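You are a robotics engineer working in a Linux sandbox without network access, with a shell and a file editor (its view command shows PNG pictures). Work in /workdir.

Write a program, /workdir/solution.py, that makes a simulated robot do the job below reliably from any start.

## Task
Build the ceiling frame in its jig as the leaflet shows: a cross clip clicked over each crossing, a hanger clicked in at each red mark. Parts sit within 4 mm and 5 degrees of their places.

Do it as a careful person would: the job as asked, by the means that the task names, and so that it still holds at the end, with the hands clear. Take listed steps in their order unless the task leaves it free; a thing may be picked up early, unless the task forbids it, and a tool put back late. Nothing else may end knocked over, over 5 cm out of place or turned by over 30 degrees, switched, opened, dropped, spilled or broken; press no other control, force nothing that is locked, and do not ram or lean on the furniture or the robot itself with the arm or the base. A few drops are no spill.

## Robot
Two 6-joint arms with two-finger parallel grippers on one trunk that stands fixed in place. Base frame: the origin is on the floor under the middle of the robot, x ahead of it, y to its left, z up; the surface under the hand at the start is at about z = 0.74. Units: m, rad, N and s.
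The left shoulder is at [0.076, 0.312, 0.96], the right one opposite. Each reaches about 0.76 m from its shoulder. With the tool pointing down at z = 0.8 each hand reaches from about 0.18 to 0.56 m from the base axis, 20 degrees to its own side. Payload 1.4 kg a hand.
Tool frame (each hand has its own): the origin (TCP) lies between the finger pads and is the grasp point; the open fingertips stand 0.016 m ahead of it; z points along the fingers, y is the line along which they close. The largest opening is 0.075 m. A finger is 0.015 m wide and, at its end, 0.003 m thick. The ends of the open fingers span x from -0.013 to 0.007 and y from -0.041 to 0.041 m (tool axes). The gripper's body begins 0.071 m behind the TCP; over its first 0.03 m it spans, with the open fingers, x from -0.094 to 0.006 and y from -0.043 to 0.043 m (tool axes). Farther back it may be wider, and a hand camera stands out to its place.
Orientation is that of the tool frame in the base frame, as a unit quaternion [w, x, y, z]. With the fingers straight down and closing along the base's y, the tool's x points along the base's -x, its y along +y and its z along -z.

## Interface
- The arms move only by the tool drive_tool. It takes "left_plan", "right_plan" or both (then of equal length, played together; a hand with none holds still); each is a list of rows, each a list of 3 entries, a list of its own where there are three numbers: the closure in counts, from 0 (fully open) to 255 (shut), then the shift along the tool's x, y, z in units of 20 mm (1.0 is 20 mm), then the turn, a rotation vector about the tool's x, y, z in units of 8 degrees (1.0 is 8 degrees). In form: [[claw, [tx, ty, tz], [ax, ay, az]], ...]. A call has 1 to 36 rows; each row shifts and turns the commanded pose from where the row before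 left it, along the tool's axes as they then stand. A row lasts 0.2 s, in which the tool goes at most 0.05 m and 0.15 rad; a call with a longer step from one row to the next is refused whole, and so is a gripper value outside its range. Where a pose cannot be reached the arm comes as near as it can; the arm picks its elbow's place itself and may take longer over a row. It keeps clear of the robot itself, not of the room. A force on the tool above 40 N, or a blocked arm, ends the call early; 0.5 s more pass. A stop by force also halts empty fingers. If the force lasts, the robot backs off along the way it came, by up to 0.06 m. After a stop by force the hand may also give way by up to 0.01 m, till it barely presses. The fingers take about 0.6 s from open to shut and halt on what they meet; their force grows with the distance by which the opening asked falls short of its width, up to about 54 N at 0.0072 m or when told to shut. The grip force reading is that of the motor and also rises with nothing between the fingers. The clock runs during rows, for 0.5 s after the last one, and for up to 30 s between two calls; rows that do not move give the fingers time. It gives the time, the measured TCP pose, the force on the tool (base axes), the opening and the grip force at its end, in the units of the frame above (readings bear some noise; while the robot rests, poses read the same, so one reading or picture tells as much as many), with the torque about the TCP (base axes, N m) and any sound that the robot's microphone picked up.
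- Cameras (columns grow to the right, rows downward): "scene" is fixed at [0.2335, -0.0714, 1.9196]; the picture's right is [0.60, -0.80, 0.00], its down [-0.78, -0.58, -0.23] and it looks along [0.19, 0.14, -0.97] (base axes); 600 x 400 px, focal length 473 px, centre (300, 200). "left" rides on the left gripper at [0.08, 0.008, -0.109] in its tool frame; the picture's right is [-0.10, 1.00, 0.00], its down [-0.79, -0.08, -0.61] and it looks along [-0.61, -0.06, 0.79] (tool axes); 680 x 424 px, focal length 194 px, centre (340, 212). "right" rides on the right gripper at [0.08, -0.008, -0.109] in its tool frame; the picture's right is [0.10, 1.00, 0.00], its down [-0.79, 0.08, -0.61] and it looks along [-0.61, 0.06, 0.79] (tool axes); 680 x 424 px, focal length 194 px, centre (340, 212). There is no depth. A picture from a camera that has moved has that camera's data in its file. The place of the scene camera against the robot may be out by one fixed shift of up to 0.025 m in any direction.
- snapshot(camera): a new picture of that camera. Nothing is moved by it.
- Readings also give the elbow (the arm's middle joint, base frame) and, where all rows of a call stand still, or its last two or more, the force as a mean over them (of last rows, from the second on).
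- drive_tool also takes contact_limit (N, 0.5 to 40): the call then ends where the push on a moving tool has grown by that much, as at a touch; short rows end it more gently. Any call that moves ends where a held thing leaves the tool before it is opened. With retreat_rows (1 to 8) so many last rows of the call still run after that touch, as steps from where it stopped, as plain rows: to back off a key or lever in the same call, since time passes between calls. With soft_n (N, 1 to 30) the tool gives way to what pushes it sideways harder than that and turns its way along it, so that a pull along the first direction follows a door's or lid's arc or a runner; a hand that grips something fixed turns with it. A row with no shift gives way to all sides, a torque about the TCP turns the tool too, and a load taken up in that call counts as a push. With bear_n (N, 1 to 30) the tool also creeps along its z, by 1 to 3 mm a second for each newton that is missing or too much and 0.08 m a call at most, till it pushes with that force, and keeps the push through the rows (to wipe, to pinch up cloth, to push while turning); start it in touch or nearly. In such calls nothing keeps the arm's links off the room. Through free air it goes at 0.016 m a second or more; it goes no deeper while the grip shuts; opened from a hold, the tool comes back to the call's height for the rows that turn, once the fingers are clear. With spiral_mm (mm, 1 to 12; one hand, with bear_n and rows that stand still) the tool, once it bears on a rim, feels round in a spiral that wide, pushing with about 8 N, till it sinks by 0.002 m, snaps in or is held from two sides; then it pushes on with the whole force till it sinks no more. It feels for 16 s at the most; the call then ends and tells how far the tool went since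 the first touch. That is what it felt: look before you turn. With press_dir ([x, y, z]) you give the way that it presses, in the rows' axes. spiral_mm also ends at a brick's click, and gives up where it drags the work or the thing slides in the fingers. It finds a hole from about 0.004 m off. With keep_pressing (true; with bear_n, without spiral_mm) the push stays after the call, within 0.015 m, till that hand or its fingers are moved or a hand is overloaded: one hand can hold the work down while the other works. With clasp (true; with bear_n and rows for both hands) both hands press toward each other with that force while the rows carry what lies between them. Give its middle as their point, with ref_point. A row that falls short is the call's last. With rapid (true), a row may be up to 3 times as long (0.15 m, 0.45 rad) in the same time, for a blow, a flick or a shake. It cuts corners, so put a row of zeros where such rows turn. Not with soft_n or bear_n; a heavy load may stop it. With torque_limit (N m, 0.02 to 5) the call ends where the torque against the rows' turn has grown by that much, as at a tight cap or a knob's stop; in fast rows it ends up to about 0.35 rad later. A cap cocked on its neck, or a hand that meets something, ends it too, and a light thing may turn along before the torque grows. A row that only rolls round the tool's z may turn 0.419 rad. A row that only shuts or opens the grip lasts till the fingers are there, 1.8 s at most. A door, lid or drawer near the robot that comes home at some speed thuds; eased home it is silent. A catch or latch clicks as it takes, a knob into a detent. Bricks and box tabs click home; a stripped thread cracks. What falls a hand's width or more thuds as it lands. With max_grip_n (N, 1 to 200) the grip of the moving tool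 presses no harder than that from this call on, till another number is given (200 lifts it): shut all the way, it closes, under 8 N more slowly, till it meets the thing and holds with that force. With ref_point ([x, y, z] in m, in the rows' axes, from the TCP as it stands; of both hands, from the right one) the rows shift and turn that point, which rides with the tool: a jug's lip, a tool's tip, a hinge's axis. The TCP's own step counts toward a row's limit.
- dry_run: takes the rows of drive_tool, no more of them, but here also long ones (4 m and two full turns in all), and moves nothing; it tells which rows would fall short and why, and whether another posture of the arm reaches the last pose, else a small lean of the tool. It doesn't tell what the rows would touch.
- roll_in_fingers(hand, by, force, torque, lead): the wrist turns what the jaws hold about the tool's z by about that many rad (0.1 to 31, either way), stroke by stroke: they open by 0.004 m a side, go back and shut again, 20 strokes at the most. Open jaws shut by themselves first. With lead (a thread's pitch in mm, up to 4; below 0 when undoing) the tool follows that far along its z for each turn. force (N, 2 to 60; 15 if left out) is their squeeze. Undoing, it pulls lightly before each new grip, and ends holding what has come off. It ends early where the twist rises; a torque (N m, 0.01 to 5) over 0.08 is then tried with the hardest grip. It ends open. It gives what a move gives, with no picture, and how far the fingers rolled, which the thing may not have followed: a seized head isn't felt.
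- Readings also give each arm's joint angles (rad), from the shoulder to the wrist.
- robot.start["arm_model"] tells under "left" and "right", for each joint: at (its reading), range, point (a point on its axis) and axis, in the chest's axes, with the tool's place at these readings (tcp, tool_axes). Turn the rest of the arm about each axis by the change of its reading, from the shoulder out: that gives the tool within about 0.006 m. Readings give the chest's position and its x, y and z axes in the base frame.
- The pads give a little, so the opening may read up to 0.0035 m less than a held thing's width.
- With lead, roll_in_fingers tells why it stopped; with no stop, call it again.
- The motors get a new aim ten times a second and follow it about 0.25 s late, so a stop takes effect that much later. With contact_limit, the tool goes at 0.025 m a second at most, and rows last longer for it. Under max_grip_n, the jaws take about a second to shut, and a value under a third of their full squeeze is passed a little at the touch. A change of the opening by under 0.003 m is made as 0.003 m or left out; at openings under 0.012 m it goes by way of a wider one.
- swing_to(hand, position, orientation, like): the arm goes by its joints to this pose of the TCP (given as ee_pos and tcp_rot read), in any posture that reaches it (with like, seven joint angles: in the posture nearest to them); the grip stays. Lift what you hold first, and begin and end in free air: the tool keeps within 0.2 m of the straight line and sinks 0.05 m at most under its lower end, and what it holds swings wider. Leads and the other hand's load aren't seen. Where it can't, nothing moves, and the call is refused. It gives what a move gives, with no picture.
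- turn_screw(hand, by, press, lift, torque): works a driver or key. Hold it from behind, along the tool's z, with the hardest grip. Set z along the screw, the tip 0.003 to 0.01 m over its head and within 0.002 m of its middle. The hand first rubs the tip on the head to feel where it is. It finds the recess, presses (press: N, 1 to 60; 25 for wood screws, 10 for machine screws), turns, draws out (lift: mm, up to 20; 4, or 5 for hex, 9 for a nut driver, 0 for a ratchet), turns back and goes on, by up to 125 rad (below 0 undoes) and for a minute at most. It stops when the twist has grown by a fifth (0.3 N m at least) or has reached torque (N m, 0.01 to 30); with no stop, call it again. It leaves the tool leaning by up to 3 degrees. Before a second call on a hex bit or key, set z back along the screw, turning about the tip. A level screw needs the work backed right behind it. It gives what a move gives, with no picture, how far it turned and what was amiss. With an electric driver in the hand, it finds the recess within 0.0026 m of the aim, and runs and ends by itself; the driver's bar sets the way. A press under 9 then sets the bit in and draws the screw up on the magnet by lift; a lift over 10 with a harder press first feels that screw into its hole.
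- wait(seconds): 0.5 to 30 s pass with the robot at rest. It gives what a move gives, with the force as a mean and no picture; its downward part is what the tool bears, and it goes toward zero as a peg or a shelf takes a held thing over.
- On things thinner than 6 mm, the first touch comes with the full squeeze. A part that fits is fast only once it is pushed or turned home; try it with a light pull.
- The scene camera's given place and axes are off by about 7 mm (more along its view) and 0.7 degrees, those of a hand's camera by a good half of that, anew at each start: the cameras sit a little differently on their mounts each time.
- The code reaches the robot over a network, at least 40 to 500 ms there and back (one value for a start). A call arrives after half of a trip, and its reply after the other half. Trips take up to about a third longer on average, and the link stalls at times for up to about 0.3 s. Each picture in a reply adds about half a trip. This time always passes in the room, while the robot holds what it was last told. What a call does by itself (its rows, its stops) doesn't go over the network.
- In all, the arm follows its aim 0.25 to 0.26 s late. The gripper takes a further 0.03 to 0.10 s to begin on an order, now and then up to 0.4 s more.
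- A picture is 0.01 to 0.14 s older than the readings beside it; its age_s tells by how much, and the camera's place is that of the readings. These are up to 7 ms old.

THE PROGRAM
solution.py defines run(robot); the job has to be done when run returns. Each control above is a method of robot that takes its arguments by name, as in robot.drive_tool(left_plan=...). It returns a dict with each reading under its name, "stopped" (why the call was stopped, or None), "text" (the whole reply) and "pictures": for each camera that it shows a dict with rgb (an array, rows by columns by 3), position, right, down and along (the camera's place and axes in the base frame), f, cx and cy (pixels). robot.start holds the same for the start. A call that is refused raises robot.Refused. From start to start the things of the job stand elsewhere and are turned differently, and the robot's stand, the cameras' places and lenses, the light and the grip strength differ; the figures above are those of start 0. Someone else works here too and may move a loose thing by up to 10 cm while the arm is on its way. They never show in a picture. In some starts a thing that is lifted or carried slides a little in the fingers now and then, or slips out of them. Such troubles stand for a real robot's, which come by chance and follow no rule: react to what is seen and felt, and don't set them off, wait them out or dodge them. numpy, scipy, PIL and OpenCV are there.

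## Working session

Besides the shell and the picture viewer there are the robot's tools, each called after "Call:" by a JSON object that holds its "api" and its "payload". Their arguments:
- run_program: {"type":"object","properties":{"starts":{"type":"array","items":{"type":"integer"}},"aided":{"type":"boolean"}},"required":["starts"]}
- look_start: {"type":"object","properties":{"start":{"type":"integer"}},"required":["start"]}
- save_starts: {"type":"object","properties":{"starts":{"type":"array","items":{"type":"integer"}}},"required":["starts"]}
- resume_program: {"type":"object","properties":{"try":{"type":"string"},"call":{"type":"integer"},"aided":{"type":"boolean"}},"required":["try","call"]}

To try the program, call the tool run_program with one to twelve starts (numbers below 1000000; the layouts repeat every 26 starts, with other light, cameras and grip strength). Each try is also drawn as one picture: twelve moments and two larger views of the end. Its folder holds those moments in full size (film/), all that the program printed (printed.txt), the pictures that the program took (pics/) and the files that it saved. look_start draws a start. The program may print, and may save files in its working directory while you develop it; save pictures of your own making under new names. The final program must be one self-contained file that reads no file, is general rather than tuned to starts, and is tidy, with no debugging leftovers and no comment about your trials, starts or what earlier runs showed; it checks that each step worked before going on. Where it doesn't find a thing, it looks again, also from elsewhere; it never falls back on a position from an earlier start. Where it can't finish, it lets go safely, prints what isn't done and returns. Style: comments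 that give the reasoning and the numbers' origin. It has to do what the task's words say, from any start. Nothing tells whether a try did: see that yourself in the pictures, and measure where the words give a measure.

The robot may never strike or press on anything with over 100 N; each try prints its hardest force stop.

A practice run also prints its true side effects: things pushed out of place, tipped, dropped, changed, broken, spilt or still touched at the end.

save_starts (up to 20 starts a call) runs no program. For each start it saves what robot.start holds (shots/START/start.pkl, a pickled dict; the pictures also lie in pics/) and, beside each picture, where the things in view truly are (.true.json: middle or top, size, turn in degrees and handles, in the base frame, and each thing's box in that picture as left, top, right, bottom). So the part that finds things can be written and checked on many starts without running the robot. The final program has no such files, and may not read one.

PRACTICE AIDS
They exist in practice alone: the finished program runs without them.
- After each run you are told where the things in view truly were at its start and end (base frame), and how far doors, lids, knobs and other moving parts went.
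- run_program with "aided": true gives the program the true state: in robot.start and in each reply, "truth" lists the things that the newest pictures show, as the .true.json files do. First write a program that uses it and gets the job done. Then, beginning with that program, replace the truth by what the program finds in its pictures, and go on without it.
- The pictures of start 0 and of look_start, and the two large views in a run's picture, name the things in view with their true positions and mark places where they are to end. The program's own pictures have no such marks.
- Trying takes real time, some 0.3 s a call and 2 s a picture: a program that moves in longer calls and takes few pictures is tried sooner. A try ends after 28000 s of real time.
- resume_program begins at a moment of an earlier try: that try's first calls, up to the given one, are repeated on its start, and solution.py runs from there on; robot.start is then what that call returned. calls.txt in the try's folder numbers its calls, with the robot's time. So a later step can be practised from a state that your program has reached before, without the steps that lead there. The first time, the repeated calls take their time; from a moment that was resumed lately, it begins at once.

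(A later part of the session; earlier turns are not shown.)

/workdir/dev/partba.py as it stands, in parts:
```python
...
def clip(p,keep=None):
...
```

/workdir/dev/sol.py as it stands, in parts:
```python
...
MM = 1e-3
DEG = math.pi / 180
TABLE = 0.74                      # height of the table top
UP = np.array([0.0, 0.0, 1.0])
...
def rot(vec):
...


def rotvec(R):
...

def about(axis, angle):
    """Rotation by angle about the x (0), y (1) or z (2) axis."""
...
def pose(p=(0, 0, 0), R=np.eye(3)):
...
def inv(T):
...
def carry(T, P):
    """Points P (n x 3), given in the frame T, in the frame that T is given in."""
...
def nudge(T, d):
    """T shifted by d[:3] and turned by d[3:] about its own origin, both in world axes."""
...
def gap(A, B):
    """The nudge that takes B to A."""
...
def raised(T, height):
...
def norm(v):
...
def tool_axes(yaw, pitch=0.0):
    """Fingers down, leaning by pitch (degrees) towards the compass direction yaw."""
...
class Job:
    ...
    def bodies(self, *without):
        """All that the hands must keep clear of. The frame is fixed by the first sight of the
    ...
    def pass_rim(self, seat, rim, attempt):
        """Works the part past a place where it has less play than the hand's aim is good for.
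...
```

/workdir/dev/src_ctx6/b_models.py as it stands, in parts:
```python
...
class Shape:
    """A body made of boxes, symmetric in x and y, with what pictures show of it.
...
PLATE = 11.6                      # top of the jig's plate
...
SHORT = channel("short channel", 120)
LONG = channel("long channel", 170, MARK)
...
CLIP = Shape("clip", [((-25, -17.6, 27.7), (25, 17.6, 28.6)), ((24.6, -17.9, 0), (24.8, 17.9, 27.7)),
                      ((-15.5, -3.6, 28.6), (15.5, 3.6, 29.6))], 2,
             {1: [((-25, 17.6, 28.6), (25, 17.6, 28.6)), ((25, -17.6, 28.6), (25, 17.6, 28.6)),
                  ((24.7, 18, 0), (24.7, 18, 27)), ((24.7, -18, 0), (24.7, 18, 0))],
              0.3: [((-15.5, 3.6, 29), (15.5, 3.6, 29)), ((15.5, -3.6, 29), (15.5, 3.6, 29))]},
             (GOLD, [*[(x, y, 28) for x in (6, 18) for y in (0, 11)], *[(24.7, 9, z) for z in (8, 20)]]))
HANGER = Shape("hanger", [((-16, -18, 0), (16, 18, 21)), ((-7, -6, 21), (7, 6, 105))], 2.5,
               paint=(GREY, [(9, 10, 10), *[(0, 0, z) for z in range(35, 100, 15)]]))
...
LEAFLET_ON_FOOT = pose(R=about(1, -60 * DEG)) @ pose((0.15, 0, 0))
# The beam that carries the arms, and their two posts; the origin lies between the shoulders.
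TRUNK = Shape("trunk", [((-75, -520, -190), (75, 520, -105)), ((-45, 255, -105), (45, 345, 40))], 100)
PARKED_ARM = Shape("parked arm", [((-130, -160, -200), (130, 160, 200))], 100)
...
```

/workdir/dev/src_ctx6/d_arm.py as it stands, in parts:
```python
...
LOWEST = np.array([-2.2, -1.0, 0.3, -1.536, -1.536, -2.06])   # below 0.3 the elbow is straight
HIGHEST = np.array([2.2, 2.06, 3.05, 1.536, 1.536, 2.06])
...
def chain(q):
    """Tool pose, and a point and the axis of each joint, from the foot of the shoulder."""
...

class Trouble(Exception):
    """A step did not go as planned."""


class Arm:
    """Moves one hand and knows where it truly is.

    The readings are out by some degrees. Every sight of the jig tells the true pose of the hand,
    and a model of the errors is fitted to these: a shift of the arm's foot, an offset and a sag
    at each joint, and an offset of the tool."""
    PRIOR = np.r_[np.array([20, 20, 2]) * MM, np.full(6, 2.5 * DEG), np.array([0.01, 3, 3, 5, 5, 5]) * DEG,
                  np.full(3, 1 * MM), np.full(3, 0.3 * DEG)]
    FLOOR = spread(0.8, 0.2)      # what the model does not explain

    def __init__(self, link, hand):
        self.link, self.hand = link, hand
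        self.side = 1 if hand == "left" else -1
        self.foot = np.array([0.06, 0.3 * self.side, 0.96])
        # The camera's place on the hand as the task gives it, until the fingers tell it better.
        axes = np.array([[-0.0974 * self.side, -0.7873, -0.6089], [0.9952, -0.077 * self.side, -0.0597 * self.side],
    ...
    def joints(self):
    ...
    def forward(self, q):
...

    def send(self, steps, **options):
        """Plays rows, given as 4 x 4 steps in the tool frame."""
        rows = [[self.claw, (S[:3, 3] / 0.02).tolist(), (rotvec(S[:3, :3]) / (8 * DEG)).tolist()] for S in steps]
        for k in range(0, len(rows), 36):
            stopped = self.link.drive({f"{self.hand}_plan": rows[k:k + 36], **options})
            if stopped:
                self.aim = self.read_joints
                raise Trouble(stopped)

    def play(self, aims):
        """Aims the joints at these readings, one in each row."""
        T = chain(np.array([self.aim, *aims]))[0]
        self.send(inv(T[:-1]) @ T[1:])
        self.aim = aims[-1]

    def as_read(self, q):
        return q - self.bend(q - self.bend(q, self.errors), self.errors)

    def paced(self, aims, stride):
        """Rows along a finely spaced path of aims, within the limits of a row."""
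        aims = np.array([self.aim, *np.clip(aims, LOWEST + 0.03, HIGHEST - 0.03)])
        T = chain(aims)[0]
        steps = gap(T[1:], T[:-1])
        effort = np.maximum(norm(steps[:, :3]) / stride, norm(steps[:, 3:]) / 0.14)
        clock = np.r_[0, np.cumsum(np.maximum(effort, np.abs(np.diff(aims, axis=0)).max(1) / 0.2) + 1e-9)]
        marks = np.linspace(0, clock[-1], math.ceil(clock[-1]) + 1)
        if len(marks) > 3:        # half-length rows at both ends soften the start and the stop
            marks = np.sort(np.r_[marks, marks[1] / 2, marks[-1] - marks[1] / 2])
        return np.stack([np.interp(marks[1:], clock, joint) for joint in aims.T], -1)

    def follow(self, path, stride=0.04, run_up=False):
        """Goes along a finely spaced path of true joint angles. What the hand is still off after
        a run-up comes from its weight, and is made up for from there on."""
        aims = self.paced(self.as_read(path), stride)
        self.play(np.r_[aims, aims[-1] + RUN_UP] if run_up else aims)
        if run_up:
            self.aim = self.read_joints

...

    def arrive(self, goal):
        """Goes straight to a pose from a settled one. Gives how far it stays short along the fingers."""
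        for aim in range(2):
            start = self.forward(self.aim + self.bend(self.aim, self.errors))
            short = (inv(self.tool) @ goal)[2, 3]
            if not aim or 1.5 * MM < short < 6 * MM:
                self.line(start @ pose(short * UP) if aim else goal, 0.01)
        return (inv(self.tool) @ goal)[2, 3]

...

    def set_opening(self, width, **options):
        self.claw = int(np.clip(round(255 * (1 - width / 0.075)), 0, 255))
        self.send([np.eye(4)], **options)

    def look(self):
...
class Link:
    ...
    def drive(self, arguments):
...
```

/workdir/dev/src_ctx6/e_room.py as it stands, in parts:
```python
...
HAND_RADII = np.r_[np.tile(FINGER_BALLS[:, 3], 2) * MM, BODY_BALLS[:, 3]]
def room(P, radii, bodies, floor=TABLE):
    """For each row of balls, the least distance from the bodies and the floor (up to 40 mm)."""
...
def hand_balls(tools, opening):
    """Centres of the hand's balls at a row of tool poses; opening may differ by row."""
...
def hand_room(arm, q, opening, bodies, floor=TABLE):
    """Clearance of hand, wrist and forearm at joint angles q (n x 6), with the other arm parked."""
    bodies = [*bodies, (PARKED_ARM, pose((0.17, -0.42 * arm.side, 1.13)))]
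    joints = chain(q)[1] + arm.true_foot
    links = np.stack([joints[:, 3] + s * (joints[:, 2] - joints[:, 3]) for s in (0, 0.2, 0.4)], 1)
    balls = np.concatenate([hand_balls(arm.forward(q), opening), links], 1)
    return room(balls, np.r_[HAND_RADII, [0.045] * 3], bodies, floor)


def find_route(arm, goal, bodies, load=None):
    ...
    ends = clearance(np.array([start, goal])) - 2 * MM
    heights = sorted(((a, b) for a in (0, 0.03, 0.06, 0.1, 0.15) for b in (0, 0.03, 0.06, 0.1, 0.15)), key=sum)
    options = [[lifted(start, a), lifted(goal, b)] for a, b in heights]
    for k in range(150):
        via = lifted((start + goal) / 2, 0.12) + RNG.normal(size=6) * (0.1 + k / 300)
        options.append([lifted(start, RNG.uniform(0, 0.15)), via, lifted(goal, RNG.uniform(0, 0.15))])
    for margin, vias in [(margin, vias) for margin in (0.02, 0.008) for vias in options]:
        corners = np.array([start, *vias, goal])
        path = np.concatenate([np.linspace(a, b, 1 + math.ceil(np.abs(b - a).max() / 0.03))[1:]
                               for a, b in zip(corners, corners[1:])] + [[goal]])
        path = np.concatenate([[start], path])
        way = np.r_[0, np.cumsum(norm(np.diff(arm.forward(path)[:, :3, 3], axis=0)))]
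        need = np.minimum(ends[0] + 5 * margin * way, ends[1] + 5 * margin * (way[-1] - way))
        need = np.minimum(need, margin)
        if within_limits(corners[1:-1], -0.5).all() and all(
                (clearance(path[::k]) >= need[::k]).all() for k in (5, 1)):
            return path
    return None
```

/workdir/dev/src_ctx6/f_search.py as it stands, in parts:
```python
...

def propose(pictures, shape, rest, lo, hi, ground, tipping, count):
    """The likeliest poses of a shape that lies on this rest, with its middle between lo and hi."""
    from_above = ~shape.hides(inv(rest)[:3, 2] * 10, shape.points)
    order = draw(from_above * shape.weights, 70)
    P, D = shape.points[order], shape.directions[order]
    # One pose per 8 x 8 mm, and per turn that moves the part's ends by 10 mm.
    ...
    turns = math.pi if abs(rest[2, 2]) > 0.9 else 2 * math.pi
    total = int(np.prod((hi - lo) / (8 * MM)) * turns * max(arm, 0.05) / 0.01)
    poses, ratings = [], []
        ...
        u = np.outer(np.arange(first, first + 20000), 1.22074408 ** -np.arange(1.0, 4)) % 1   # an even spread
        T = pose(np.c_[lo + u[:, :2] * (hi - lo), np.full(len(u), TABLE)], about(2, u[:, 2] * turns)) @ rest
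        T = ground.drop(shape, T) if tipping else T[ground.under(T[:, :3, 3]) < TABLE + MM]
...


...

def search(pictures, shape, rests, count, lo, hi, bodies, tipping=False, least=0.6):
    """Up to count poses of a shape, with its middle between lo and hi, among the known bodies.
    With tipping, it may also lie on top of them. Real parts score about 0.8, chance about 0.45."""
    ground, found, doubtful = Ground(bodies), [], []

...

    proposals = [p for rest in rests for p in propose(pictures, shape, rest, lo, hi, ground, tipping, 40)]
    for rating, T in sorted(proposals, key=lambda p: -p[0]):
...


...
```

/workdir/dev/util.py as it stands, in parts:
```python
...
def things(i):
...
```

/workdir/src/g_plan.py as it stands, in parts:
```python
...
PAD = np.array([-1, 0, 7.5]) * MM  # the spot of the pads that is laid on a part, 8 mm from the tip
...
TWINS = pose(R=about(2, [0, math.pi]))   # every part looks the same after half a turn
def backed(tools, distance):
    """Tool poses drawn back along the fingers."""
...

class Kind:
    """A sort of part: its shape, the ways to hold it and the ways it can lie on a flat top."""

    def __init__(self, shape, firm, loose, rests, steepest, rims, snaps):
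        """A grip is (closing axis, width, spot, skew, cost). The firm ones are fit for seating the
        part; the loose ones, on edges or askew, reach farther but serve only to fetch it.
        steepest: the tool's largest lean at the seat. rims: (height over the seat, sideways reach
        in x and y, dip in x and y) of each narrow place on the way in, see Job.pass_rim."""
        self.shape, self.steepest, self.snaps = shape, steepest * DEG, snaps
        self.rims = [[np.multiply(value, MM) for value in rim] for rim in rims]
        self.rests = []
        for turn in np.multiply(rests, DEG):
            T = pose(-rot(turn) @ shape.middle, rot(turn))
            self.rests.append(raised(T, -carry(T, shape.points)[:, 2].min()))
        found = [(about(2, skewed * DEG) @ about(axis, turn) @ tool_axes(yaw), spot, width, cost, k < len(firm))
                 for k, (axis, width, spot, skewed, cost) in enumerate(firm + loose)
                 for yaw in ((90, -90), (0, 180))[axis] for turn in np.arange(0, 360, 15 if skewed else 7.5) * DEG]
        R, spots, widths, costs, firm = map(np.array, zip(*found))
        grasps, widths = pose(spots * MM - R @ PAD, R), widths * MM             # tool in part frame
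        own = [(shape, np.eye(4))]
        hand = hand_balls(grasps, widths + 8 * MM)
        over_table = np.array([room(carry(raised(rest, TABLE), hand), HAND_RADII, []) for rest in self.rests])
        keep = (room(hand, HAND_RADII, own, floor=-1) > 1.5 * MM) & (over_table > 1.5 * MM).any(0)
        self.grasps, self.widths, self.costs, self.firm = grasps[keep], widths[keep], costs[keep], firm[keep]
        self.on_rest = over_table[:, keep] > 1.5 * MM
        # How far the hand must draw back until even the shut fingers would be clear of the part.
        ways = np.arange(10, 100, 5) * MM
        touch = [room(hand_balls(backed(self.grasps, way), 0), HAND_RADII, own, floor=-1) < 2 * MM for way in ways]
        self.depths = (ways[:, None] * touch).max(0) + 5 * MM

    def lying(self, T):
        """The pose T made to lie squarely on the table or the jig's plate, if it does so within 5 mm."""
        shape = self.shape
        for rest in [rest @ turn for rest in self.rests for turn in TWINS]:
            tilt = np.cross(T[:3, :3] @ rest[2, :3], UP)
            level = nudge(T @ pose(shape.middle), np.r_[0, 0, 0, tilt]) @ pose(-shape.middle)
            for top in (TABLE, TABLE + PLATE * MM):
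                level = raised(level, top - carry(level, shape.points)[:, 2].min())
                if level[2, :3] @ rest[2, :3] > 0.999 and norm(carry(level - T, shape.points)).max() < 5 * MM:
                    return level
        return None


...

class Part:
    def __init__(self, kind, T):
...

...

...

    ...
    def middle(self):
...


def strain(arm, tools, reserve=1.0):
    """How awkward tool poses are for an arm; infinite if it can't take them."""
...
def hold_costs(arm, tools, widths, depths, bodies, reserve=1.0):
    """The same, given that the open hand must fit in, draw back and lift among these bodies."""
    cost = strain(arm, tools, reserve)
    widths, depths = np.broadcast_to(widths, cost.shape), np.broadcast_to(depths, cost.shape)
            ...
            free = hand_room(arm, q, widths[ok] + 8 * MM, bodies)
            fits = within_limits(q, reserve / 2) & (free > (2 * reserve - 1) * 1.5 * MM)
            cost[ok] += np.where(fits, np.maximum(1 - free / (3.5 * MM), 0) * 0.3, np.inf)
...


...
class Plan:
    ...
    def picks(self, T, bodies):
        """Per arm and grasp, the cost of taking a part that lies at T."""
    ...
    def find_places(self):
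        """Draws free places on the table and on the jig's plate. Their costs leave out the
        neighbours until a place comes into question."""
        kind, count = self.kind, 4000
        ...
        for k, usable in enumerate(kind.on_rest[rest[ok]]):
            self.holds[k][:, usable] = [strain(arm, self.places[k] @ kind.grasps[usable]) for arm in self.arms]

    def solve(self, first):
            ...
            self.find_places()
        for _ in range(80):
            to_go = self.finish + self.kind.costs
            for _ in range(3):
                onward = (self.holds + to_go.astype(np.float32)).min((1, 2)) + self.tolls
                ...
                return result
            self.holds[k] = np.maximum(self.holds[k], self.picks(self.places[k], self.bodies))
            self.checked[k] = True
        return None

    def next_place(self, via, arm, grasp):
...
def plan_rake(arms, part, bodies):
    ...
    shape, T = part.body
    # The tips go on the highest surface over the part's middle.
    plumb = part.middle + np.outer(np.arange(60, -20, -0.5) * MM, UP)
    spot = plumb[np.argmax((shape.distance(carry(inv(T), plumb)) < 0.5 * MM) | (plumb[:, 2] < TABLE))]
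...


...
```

```bash
cd /workdir && python - <<'E'
def sub(p,pairs):
    s=open(p).read()
    for a,b in pairs:
        assert s.count(a)==1,(p,a,s.count(a))
        s=s.replace(a,b)
    open(p,'w').write(s)
sub('src/b_models.py',[('''# The beam that carries the arms, and their two posts; the origin lies between the shoulders.
TRUNK = Shape("trunk", [((-75, -520, -190), (75, 520, -105)), ((-45, 255, -105), (45, 345, 40))], 100)''',
'''# The beam that carries the arms and their two posts, with the 25 mm that the robot itself keeps
# from them. The origin lies between the shoulders.
TRUNK = Shape("trunk", [((-100, -520, -190), (100, 520, -85)), ((-65, 235, -105), (65, 365, 40))], 100)''')])
sub('src/d_arm.py',[
('''    PRIOR = np.r_[np.array([20, 20, 2]) * MM, np.full(6, 2.5 * DEG), np.array([0.01, 3, 3, 5, 5, 5]) * DEG,
                  np.full(3, 1 * MM), np.full(3, 0.3 * DEG)]''',
'''    PRIOR = np.r_[np.array([30, 20, 2]) * MM, np.array([3.5, 2.5, 2.5, 2.5, 2.5, 2.5]) * DEG,
                  np.array([0.01, 3, 3, 5, 5, 5]) * DEG, np.full(3, 1 * MM), np.full(3, 0.3 * DEG)]'''),
('''    def send(self, steps, **options):
        """Plays rows, given as 4 x 4 steps in the tool frame."""
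        rows = [[self.claw, (S[:3, 3] / 0.02).tolist(), (rotvec(S[:3, :3]) / (8 * DEG)).tolist()] for S in steps]
        for k in range(0, len(rows), 36):
            stopped = self.link.drive({f"{self.hand}_plan": rows[k:k + 36], **options})
            if stopped:
                self.aim = self.read_joints
                raise Trouble(stopped)

    def play(self, aims):
        """Aims the joints at these readings, one in each row."""
        T = chain(np.array([self.aim, *aims]))[0]
        self.send(inv(T[:-1]) @ T[1:])
        self.aim = aims[-1]
''','''    def play(self, aims):
        """Aims the joints at these readings, one in each row. Where the robot can't follow, it
        goes on from the pose that it reached, and so must the aim."""
        for k in range(0, len(aims), 36):
            T = chain(np.array([self.aim, *aims[k:k + 36]]))[0]
            rows = [[self.claw, (S[:3, 3] / 0.02).tolist(), (rotvec(S[:3, :3]) / (8 * DEG)).tolist()]
                    for S in inv(T[:-1]) @ T[1:]]
            stopped = self.link.drive({f"{self.hand}_plan": rows})
            if stopped or "out of reach" in self.link.state["text"]:
                self.aim = self.read_joints
                if stopped or len(aims) > k + 36 or norm(gap(chain(self.aim)[0], T[-1])[:3]) > 0.03:
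                    raise Trouble(stopped or "the arm can't go there")
            else:
                self.aim = aims[k:k + 36][-1]
'''),
('''        """Rows along a finely spaced path of aims, within the limits of a row."""
        aims = np.array([self.aim, *np.clip(aims, LOWEST + 0.03, HIGHEST - 0.03)])
''','''        """Rows along a path of aims, within the limits of a row."""
        aims = finely(np.array([self.aim, *np.clip(aims, LOWEST + 0.03, HIGHEST - 0.03)]))
'''),
('''        """Goes along a finely spaced path of true joint angles. What the hand is still off after
        a run-up comes from its weight, and is made up for from there on."""''',
'''        """Goes along a path of true joint angles. What the hand is still off after a run-up comes
        from its weight, and is made up for from there on."""'''),
('''class Trouble(Exception):''','''def finely(corners):
    """A path through these joint angles, in steps of 0.03 rad at most."""
    legs = [np.linspace(a, b, 2 + int(np.abs(b - a).max() / 0.03))[1:] for a, b in zip(corners, corners[1:])]
    return np.concatenate([corners[:1], *legs])


class Trouble(Exception):'''),
('''                break

    def arrive''','''                break
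        if norm(miss[:3]) > 8 * MM:
            raise Trouble("the hand does not get to its place")

    def arrive'''),
('''    def set_opening(self, width, **options):
        self.claw = int(np.clip(round(255 * (1 - width / 0.075)), 0, 255))
        self.send([np.eye(4)], **options)
''','''    def set_opening(self, width):
        self.claw = int(np.clip(round(255 * (1 - width / 0.075)), 0, 255))
        self.play([self.aim])
'''),
])
sub('src/e_room.py',[
('''    joints = chain(q)[1] + arm.true_foot
    links = np.stack([joints[:, 3] + s * (joints[:, 2] - joints[:, 3]) for s in (0, 0.2, 0.4)], 1)
    balls = np.concatenate([hand_balls(arm.forward(q), opening), links], 1)
    return room(balls, np.r_[HAND_RADII, [0.045] * 3], bodies, floor)''',
'''    _, joints, axes = chain(q)
    links = [joints[:, 3] + s * (joints[:, 2] - joints[:, 3]) for s in (0, 0.2, 0.4)]
    links.append(joints[:, 4] - 0.065 * axes[:, 4])     # the wrist's motor stands out
    balls = np.concatenate([hand_balls(arm.forward(q), opening), np.stack(links, 1) + arm.true_foot], 1)
    return room(balls, np.r_[HAND_RADII, [0.045] * 4], bodies, floor)'''),
('''        path = np.concatenate([np.linspace(a, b, 1 + math.ceil(np.abs(b - a).max() / 0.03))[1:]
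                               for a, b in zip(corners, corners[1:])] + [[goal]])
        path = np.concatenate([[start], path])
''','''        path = finely(corners)
'''),
])
sub('src/f_search.py',[
('''def propose(pictures, shape, rest, lo, hi, ground, tipping, count):
    """The likeliest poses of a shape that lies on this rest, with its middle between lo and hi."""''',
'''def propose(pictures, shape, rest, area, ground, tipping, count):
    """The likeliest poses of a shape that lies on this rest, with its middle in the area."""
    centre, half = area'''),
('''    total = int(np.prod((hi - lo) / (8 * MM)) * turns''','''    total = int(np.prod(np.divide(half, 4 * MM)) * turns'''),
('''        T = pose(np.c_[lo + u[:, :2] * (hi - lo), np.full(len(u), TABLE)], about(2, u[:, 2] * turns)) @ rest''',
'''        T = centre @ pose((2 * u - 1) * (*half, 0), about(2, u[:, 2] * turns)) @ rest'''),
('''def search(pictures, shape, rests, count, lo, hi, bodies, tipping=False, least=0.6):
    """Up to count poses of a shape, with its middle between lo and hi, among the known bodies.
    With tipping, it may also lie on top of them. Real parts score about 0.8, chance about 0.45."""''',
'''def search(pictures, shape, rests, count, area, bodies, tipping, least):
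    """Up to count poses of a shape among the known bodies; with tipping, also on top of them.
    The area is a pose on the table and half its length and width. Real parts score about 0.8,
    chance about 0.45; none is taken under least."""'''),
('''propose(pictures, shape, rest, lo, hi, ground, tipping, 40)''','''propose(pictures, shape, rest, area, ground, tipping, 40)'''),
])
s=open('src/g_plan.py').read()
a=s.index('class Kind:'); b=s.index('class Part:')
new='''class Kind:
    """A sort of part: its shape, the ways to hold it and the ways it can lie on a flat top."""

    def __init__(self, shape, faces, firm, loose, rests, steepest, rims, snaps):
        """faces: its widths in x and y, where it is gripped. A grip is (closing axis, spot, skew,
        cost). The firm ones are fit for seating the part; the loose ones, on edges or askew,
        reach farther but serve only to fetch it. steepest: the tool's largest lean at the seat.
        rims: the narrow places on the way in, see Job.pass_rim."""
        self.shape, self.faces = shape, np.multiply(faces, MM)
        self.steepest, self.rims, self.snaps = steepest * DEG, rims, snaps
        self.rests = []
        for turn in np.multiply(rests, DEG):
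            T = pose(-rot(turn) @ shape.middle, rot(turn))
            self.rests.append(raised(T, -carry(T, shape.points)[:, 2].min()))
        found = []
        for k, (axis, spot, skewed, cost) in enumerate(firm + loose):
            width = faces[axis] * math.cos(skewed * DEG) + min(faces[1 - axis], 25) * abs(math.sin(skewed * DEG))
            found += [(about(2, skewed * DEG) @ about(axis, turn * DEG) @ tool_axes(yaw), spot, width, cost, k < len(firm))
                      for yaw in ((90, -90), (0, 180))[axis] for turn in np.arange(0, 360, 15 if skewed else 7.5)]
        R, spots, widths, costs, firm = map(np.array, zip(*found))
        grasps, widths = pose(spots * MM - R @ PAD, R), widths * MM             # tool in part frame
        own = [(shape, np.eye(4))]
        hand = hand_balls(grasps, widths + 8 * MM)
        over_table = np.array([room(carry(raised(rest, TABLE), hand), HAND_RADII, []) for rest in self.rests])
        keep = (room(hand, HAND_RADII, own, floor=-1) > 1.5 * MM) & (over_table > 1.5 * MM).any(0)
        self.grasps, self.widths, self.costs, self.firm = grasps[keep], widths[keep], costs[keep], firm[keep]
        self.on_rest = over_table[:, keep] > 1.5 * MM
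        # How far the hand must draw back until even the shut fingers would be clear of the part.
        ways = np.arange(10, 100, 5) * MM
        touch = [room(hand_balls(backed(self.grasps, way), 0), HAND_RADII, own, floor=-1) < 2 * MM for way in ways]
        self.depths = (ways[:, None] * touch).max(0) + 5 * MM

    def unlike(self, grasp):
        """How much each grasp differs from this one: 1 for 30 mm or 25 degrees."""
        return norm(gap(self.grasps, grasp) / np.repeat([30 * MM, 25 * DEG], 3))

    def squared(self, grasp, opening):
        """The pads draw a part square and into their middle. The opening, which reads 0.8 mm
        small, shows whether they have, and which faces they hold."""
        misses = np.abs(self.faces - 0.8 * MM - opening)
        if misses.min() > 1.3 * MM:
            return grasp
        axis = len(misses) - 1 - misses[::-1].argmin()
        closing = np.eye(3)[axis] * math.copysign(1, grasp[axis, 1])
        turn = np.cross(grasp[:3, 1], closing)
        R = rot(turn / np.sinc(math.asin(min(1, norm(turn))) / math.pi)) @ grasp[:3, :3]
        return pose(carry(grasp, PAD[None])[0] * (1 - closing ** 2) - R @ PAD, R)

    def lying(self, T):
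        """The pose T made to lie squarely on the table or the jig's plate, if it does so within 5 mm."""
        shape = self.shape
        for rest in [rest @ turn for rest in self.rests for turn in TWINS]:
            tilt = np.cross(T[:3, :3] @ rest[2, :3], UP)
            level = nudge(T @ pose(shape.middle), np.r_[0, 0, 0, tilt]) @ pose(-shape.middle)
            for top in (TABLE, TABLE + PLATE * MM):
                level = raised(level, top - carry(level, shape.points)[:, 2].min())
                if level[2, :3] @ rest[2, :3] > 0.999 and norm(carry(level - T, shape.points)).max() < 5 * MM:
                    return level
        return None


class Rim:
    """A narrow place on a part's way in: its height over the seat, how far off-centre the part
    comes down in x and y, how much lower its leading edge is then held (all in mm), how far it
    is twisted (degrees) and how hard it is pushed over (N)."""

    def __init__(self, height, reach, dip, twist, push):
        self.height, self.reach, self.dip = height * MM, np.multiply(reach, MM), np.multiply(dip, MM)
        self.twist, self.push = twist * DEG, push


def channel_kind(shape):
    grips = [(1, (x, 0, 11.5), 0, (x / 70) ** 2) for x in range(-100, 101, 20)]
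    rim = Rim(10, (3, 3), (4, 3), twist=0.35 / (2 * shape.hi[0]), push=0.7)
    return Kind(shape, (2 * shape.hi[0] / MM, 47), grips, [], [(0, 0, 0)], 45, [rim], snaps=False)


SHORTS, LONGS = channel_kind(SHORT), channel_kind(LONG)
# Only its ends tell where along a short channel the fingers are. The gripper's body hides the far
# one; the one under the camera is in the picture if it is less than 0.1 m from the fingers.
SHORTS.costs += 1.5 * (SHORT.hi[0] - SHORTS.grasps[:, 0, 3] * np.sign(SHORTS.grasps[:, 0, 0]) > 0.09)
# A clip goes on over the long channel's lips first, and then between those of the short one.
CLIPS = Kind(CLIP, (52, 36),
             [(0, (0, 0, 21), 0, 0), *[(0, (0, y, z), 0, 1) for y, z in ((9, 15), (-9, 15), (0, 9))]],
             [(1, (0, 0, 26.5), 0, 0.3), *[(1, (x, 0, 16), 0, 1) for x in (-23, 23)],
              *[(axis, (0, 0, z), a, 0.8) for axis, z in ((0, 21), (1, 26.5)) for a in (-15, 15)]],
             [(0, 0, 0), (90, 0, 0), (0, 90, 0), (180, 0, 0)], 35,
             [Rim(27.7, (2.5, 0), (-5, 0), 2.5, 3), Rim(9.7, (0, 2.5), (0, 2.5), 1.5, 1.5)], snaps=True)
# A hanger is held by its stem. Lying, it rests on the edge of its foot and on the stem's end.
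# It goes in between the lips first, and then between the two tabs on the channel's floor.
HANGERS = Kind(HANGER, (15, 12),
               [(axis, (o * axis, o * (1 - axis), z), 0, abs(o) / 30 + (z - 55) ** 2 / 4000)
                for axis in (0, 1) for o in (-3, 0, 3) for z in (45, 60, 75, 90)],
               [(axis, (o * axis, o * (1 - axis), z), a, 0.5 + abs(a) / 40)
                for axis in (0, 1) for o in (-3, 3) for z in (38, 65) for a in (-35, -20, 20, 35)],
               [(0, 0, 0), (0, 96, 0), (98, 0, 0)], 25,
               [Rim(16.7, (0, 2.5), (0, 3), 2.5, 1.5), Rim(5, (2.5, 0), (2, 0), 0.5, 0.7)], snaps=True)


'''
s=s[:a]+new+s[b:]
s=s.replace("        axis = len(misses) - 1 - misses[::-1].argmin()\n","        axis = misses.argmin()\n")
open('src/g_plan.py','w').write(s)
sub('src/g_plan.py',[
('(free > (2 * reserve - 1) * 1.5 * MM)','(free > (4 * reserve - 3) * 1.5 * MM)'),
('''    """The same, given that the open hand must fit in, draw back and lift among these bodies."""''',
'''    """The same, given that the open hand must fit in, draw back and lift among these bodies.
    With a reserve under 1 it may come nearer to the joints' limits, and graze things."""'''),
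('''        """Draws free places on the table and on the jig's plate. Their costs leave out the
        neighbours until a place comes into question."""''','''        """Draws free places on the table and on the jig's plate. Until a place comes into
        question, its costs leave out the neighbours and have a flat surcharge instead."""'''),
('''[strain(arm, self.places[k] @ kind.grasps[usable]) for arm in self.arms]''','''[strain(arm, self.places[k] @ kind.grasps[usable]) + 0.3 for arm in self.arms]'''),
('''        for _ in range(80):
            to_go = self.finish + self.kind.costs
''','''        for turn in range(101):
            if turn == 100:       # enough: make do with the places that are checked
                self.holds[~self.checked], self.checked[:] = np.inf, True
            to_go = self.finish + self.kind.costs
'''),
('''            self.holds[k] = np.maximum(self.holds[k], self.picks(self.places[k], self.bodies))
            self.checked[k] = True
        return None
''','''            self.holds[k] = np.maximum(self.holds[k] - 0.3, self.picks(self.places[k], self.bodies))
            self.checked[k] = True
'''),
('''    # The tips go on the highest surface over the part's middle.
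    plumb = part.middle + np.outer(np.arange(60, -20, -0.5) * MM, UP)''','''    # The tips go on top of its broadest piece: a channel's floor, a clip's back, a hanger's foot.
    plumb = carry(T, shape.boxes[0]).mean(0) + np.outer(np.arange(60, -40, -0.5) * MM, UP)'''),
])
E
grep -n "mirrored" src/b_models.py | head -3
```

```text
7:def mirrored(items):
46:        self.spots = mirrored((p, p) for p in paint[1]).reshape(-1, 2, 3)[:, 0]
47:        self.boxes = np.sort(mirrored(boxes), 1)
```

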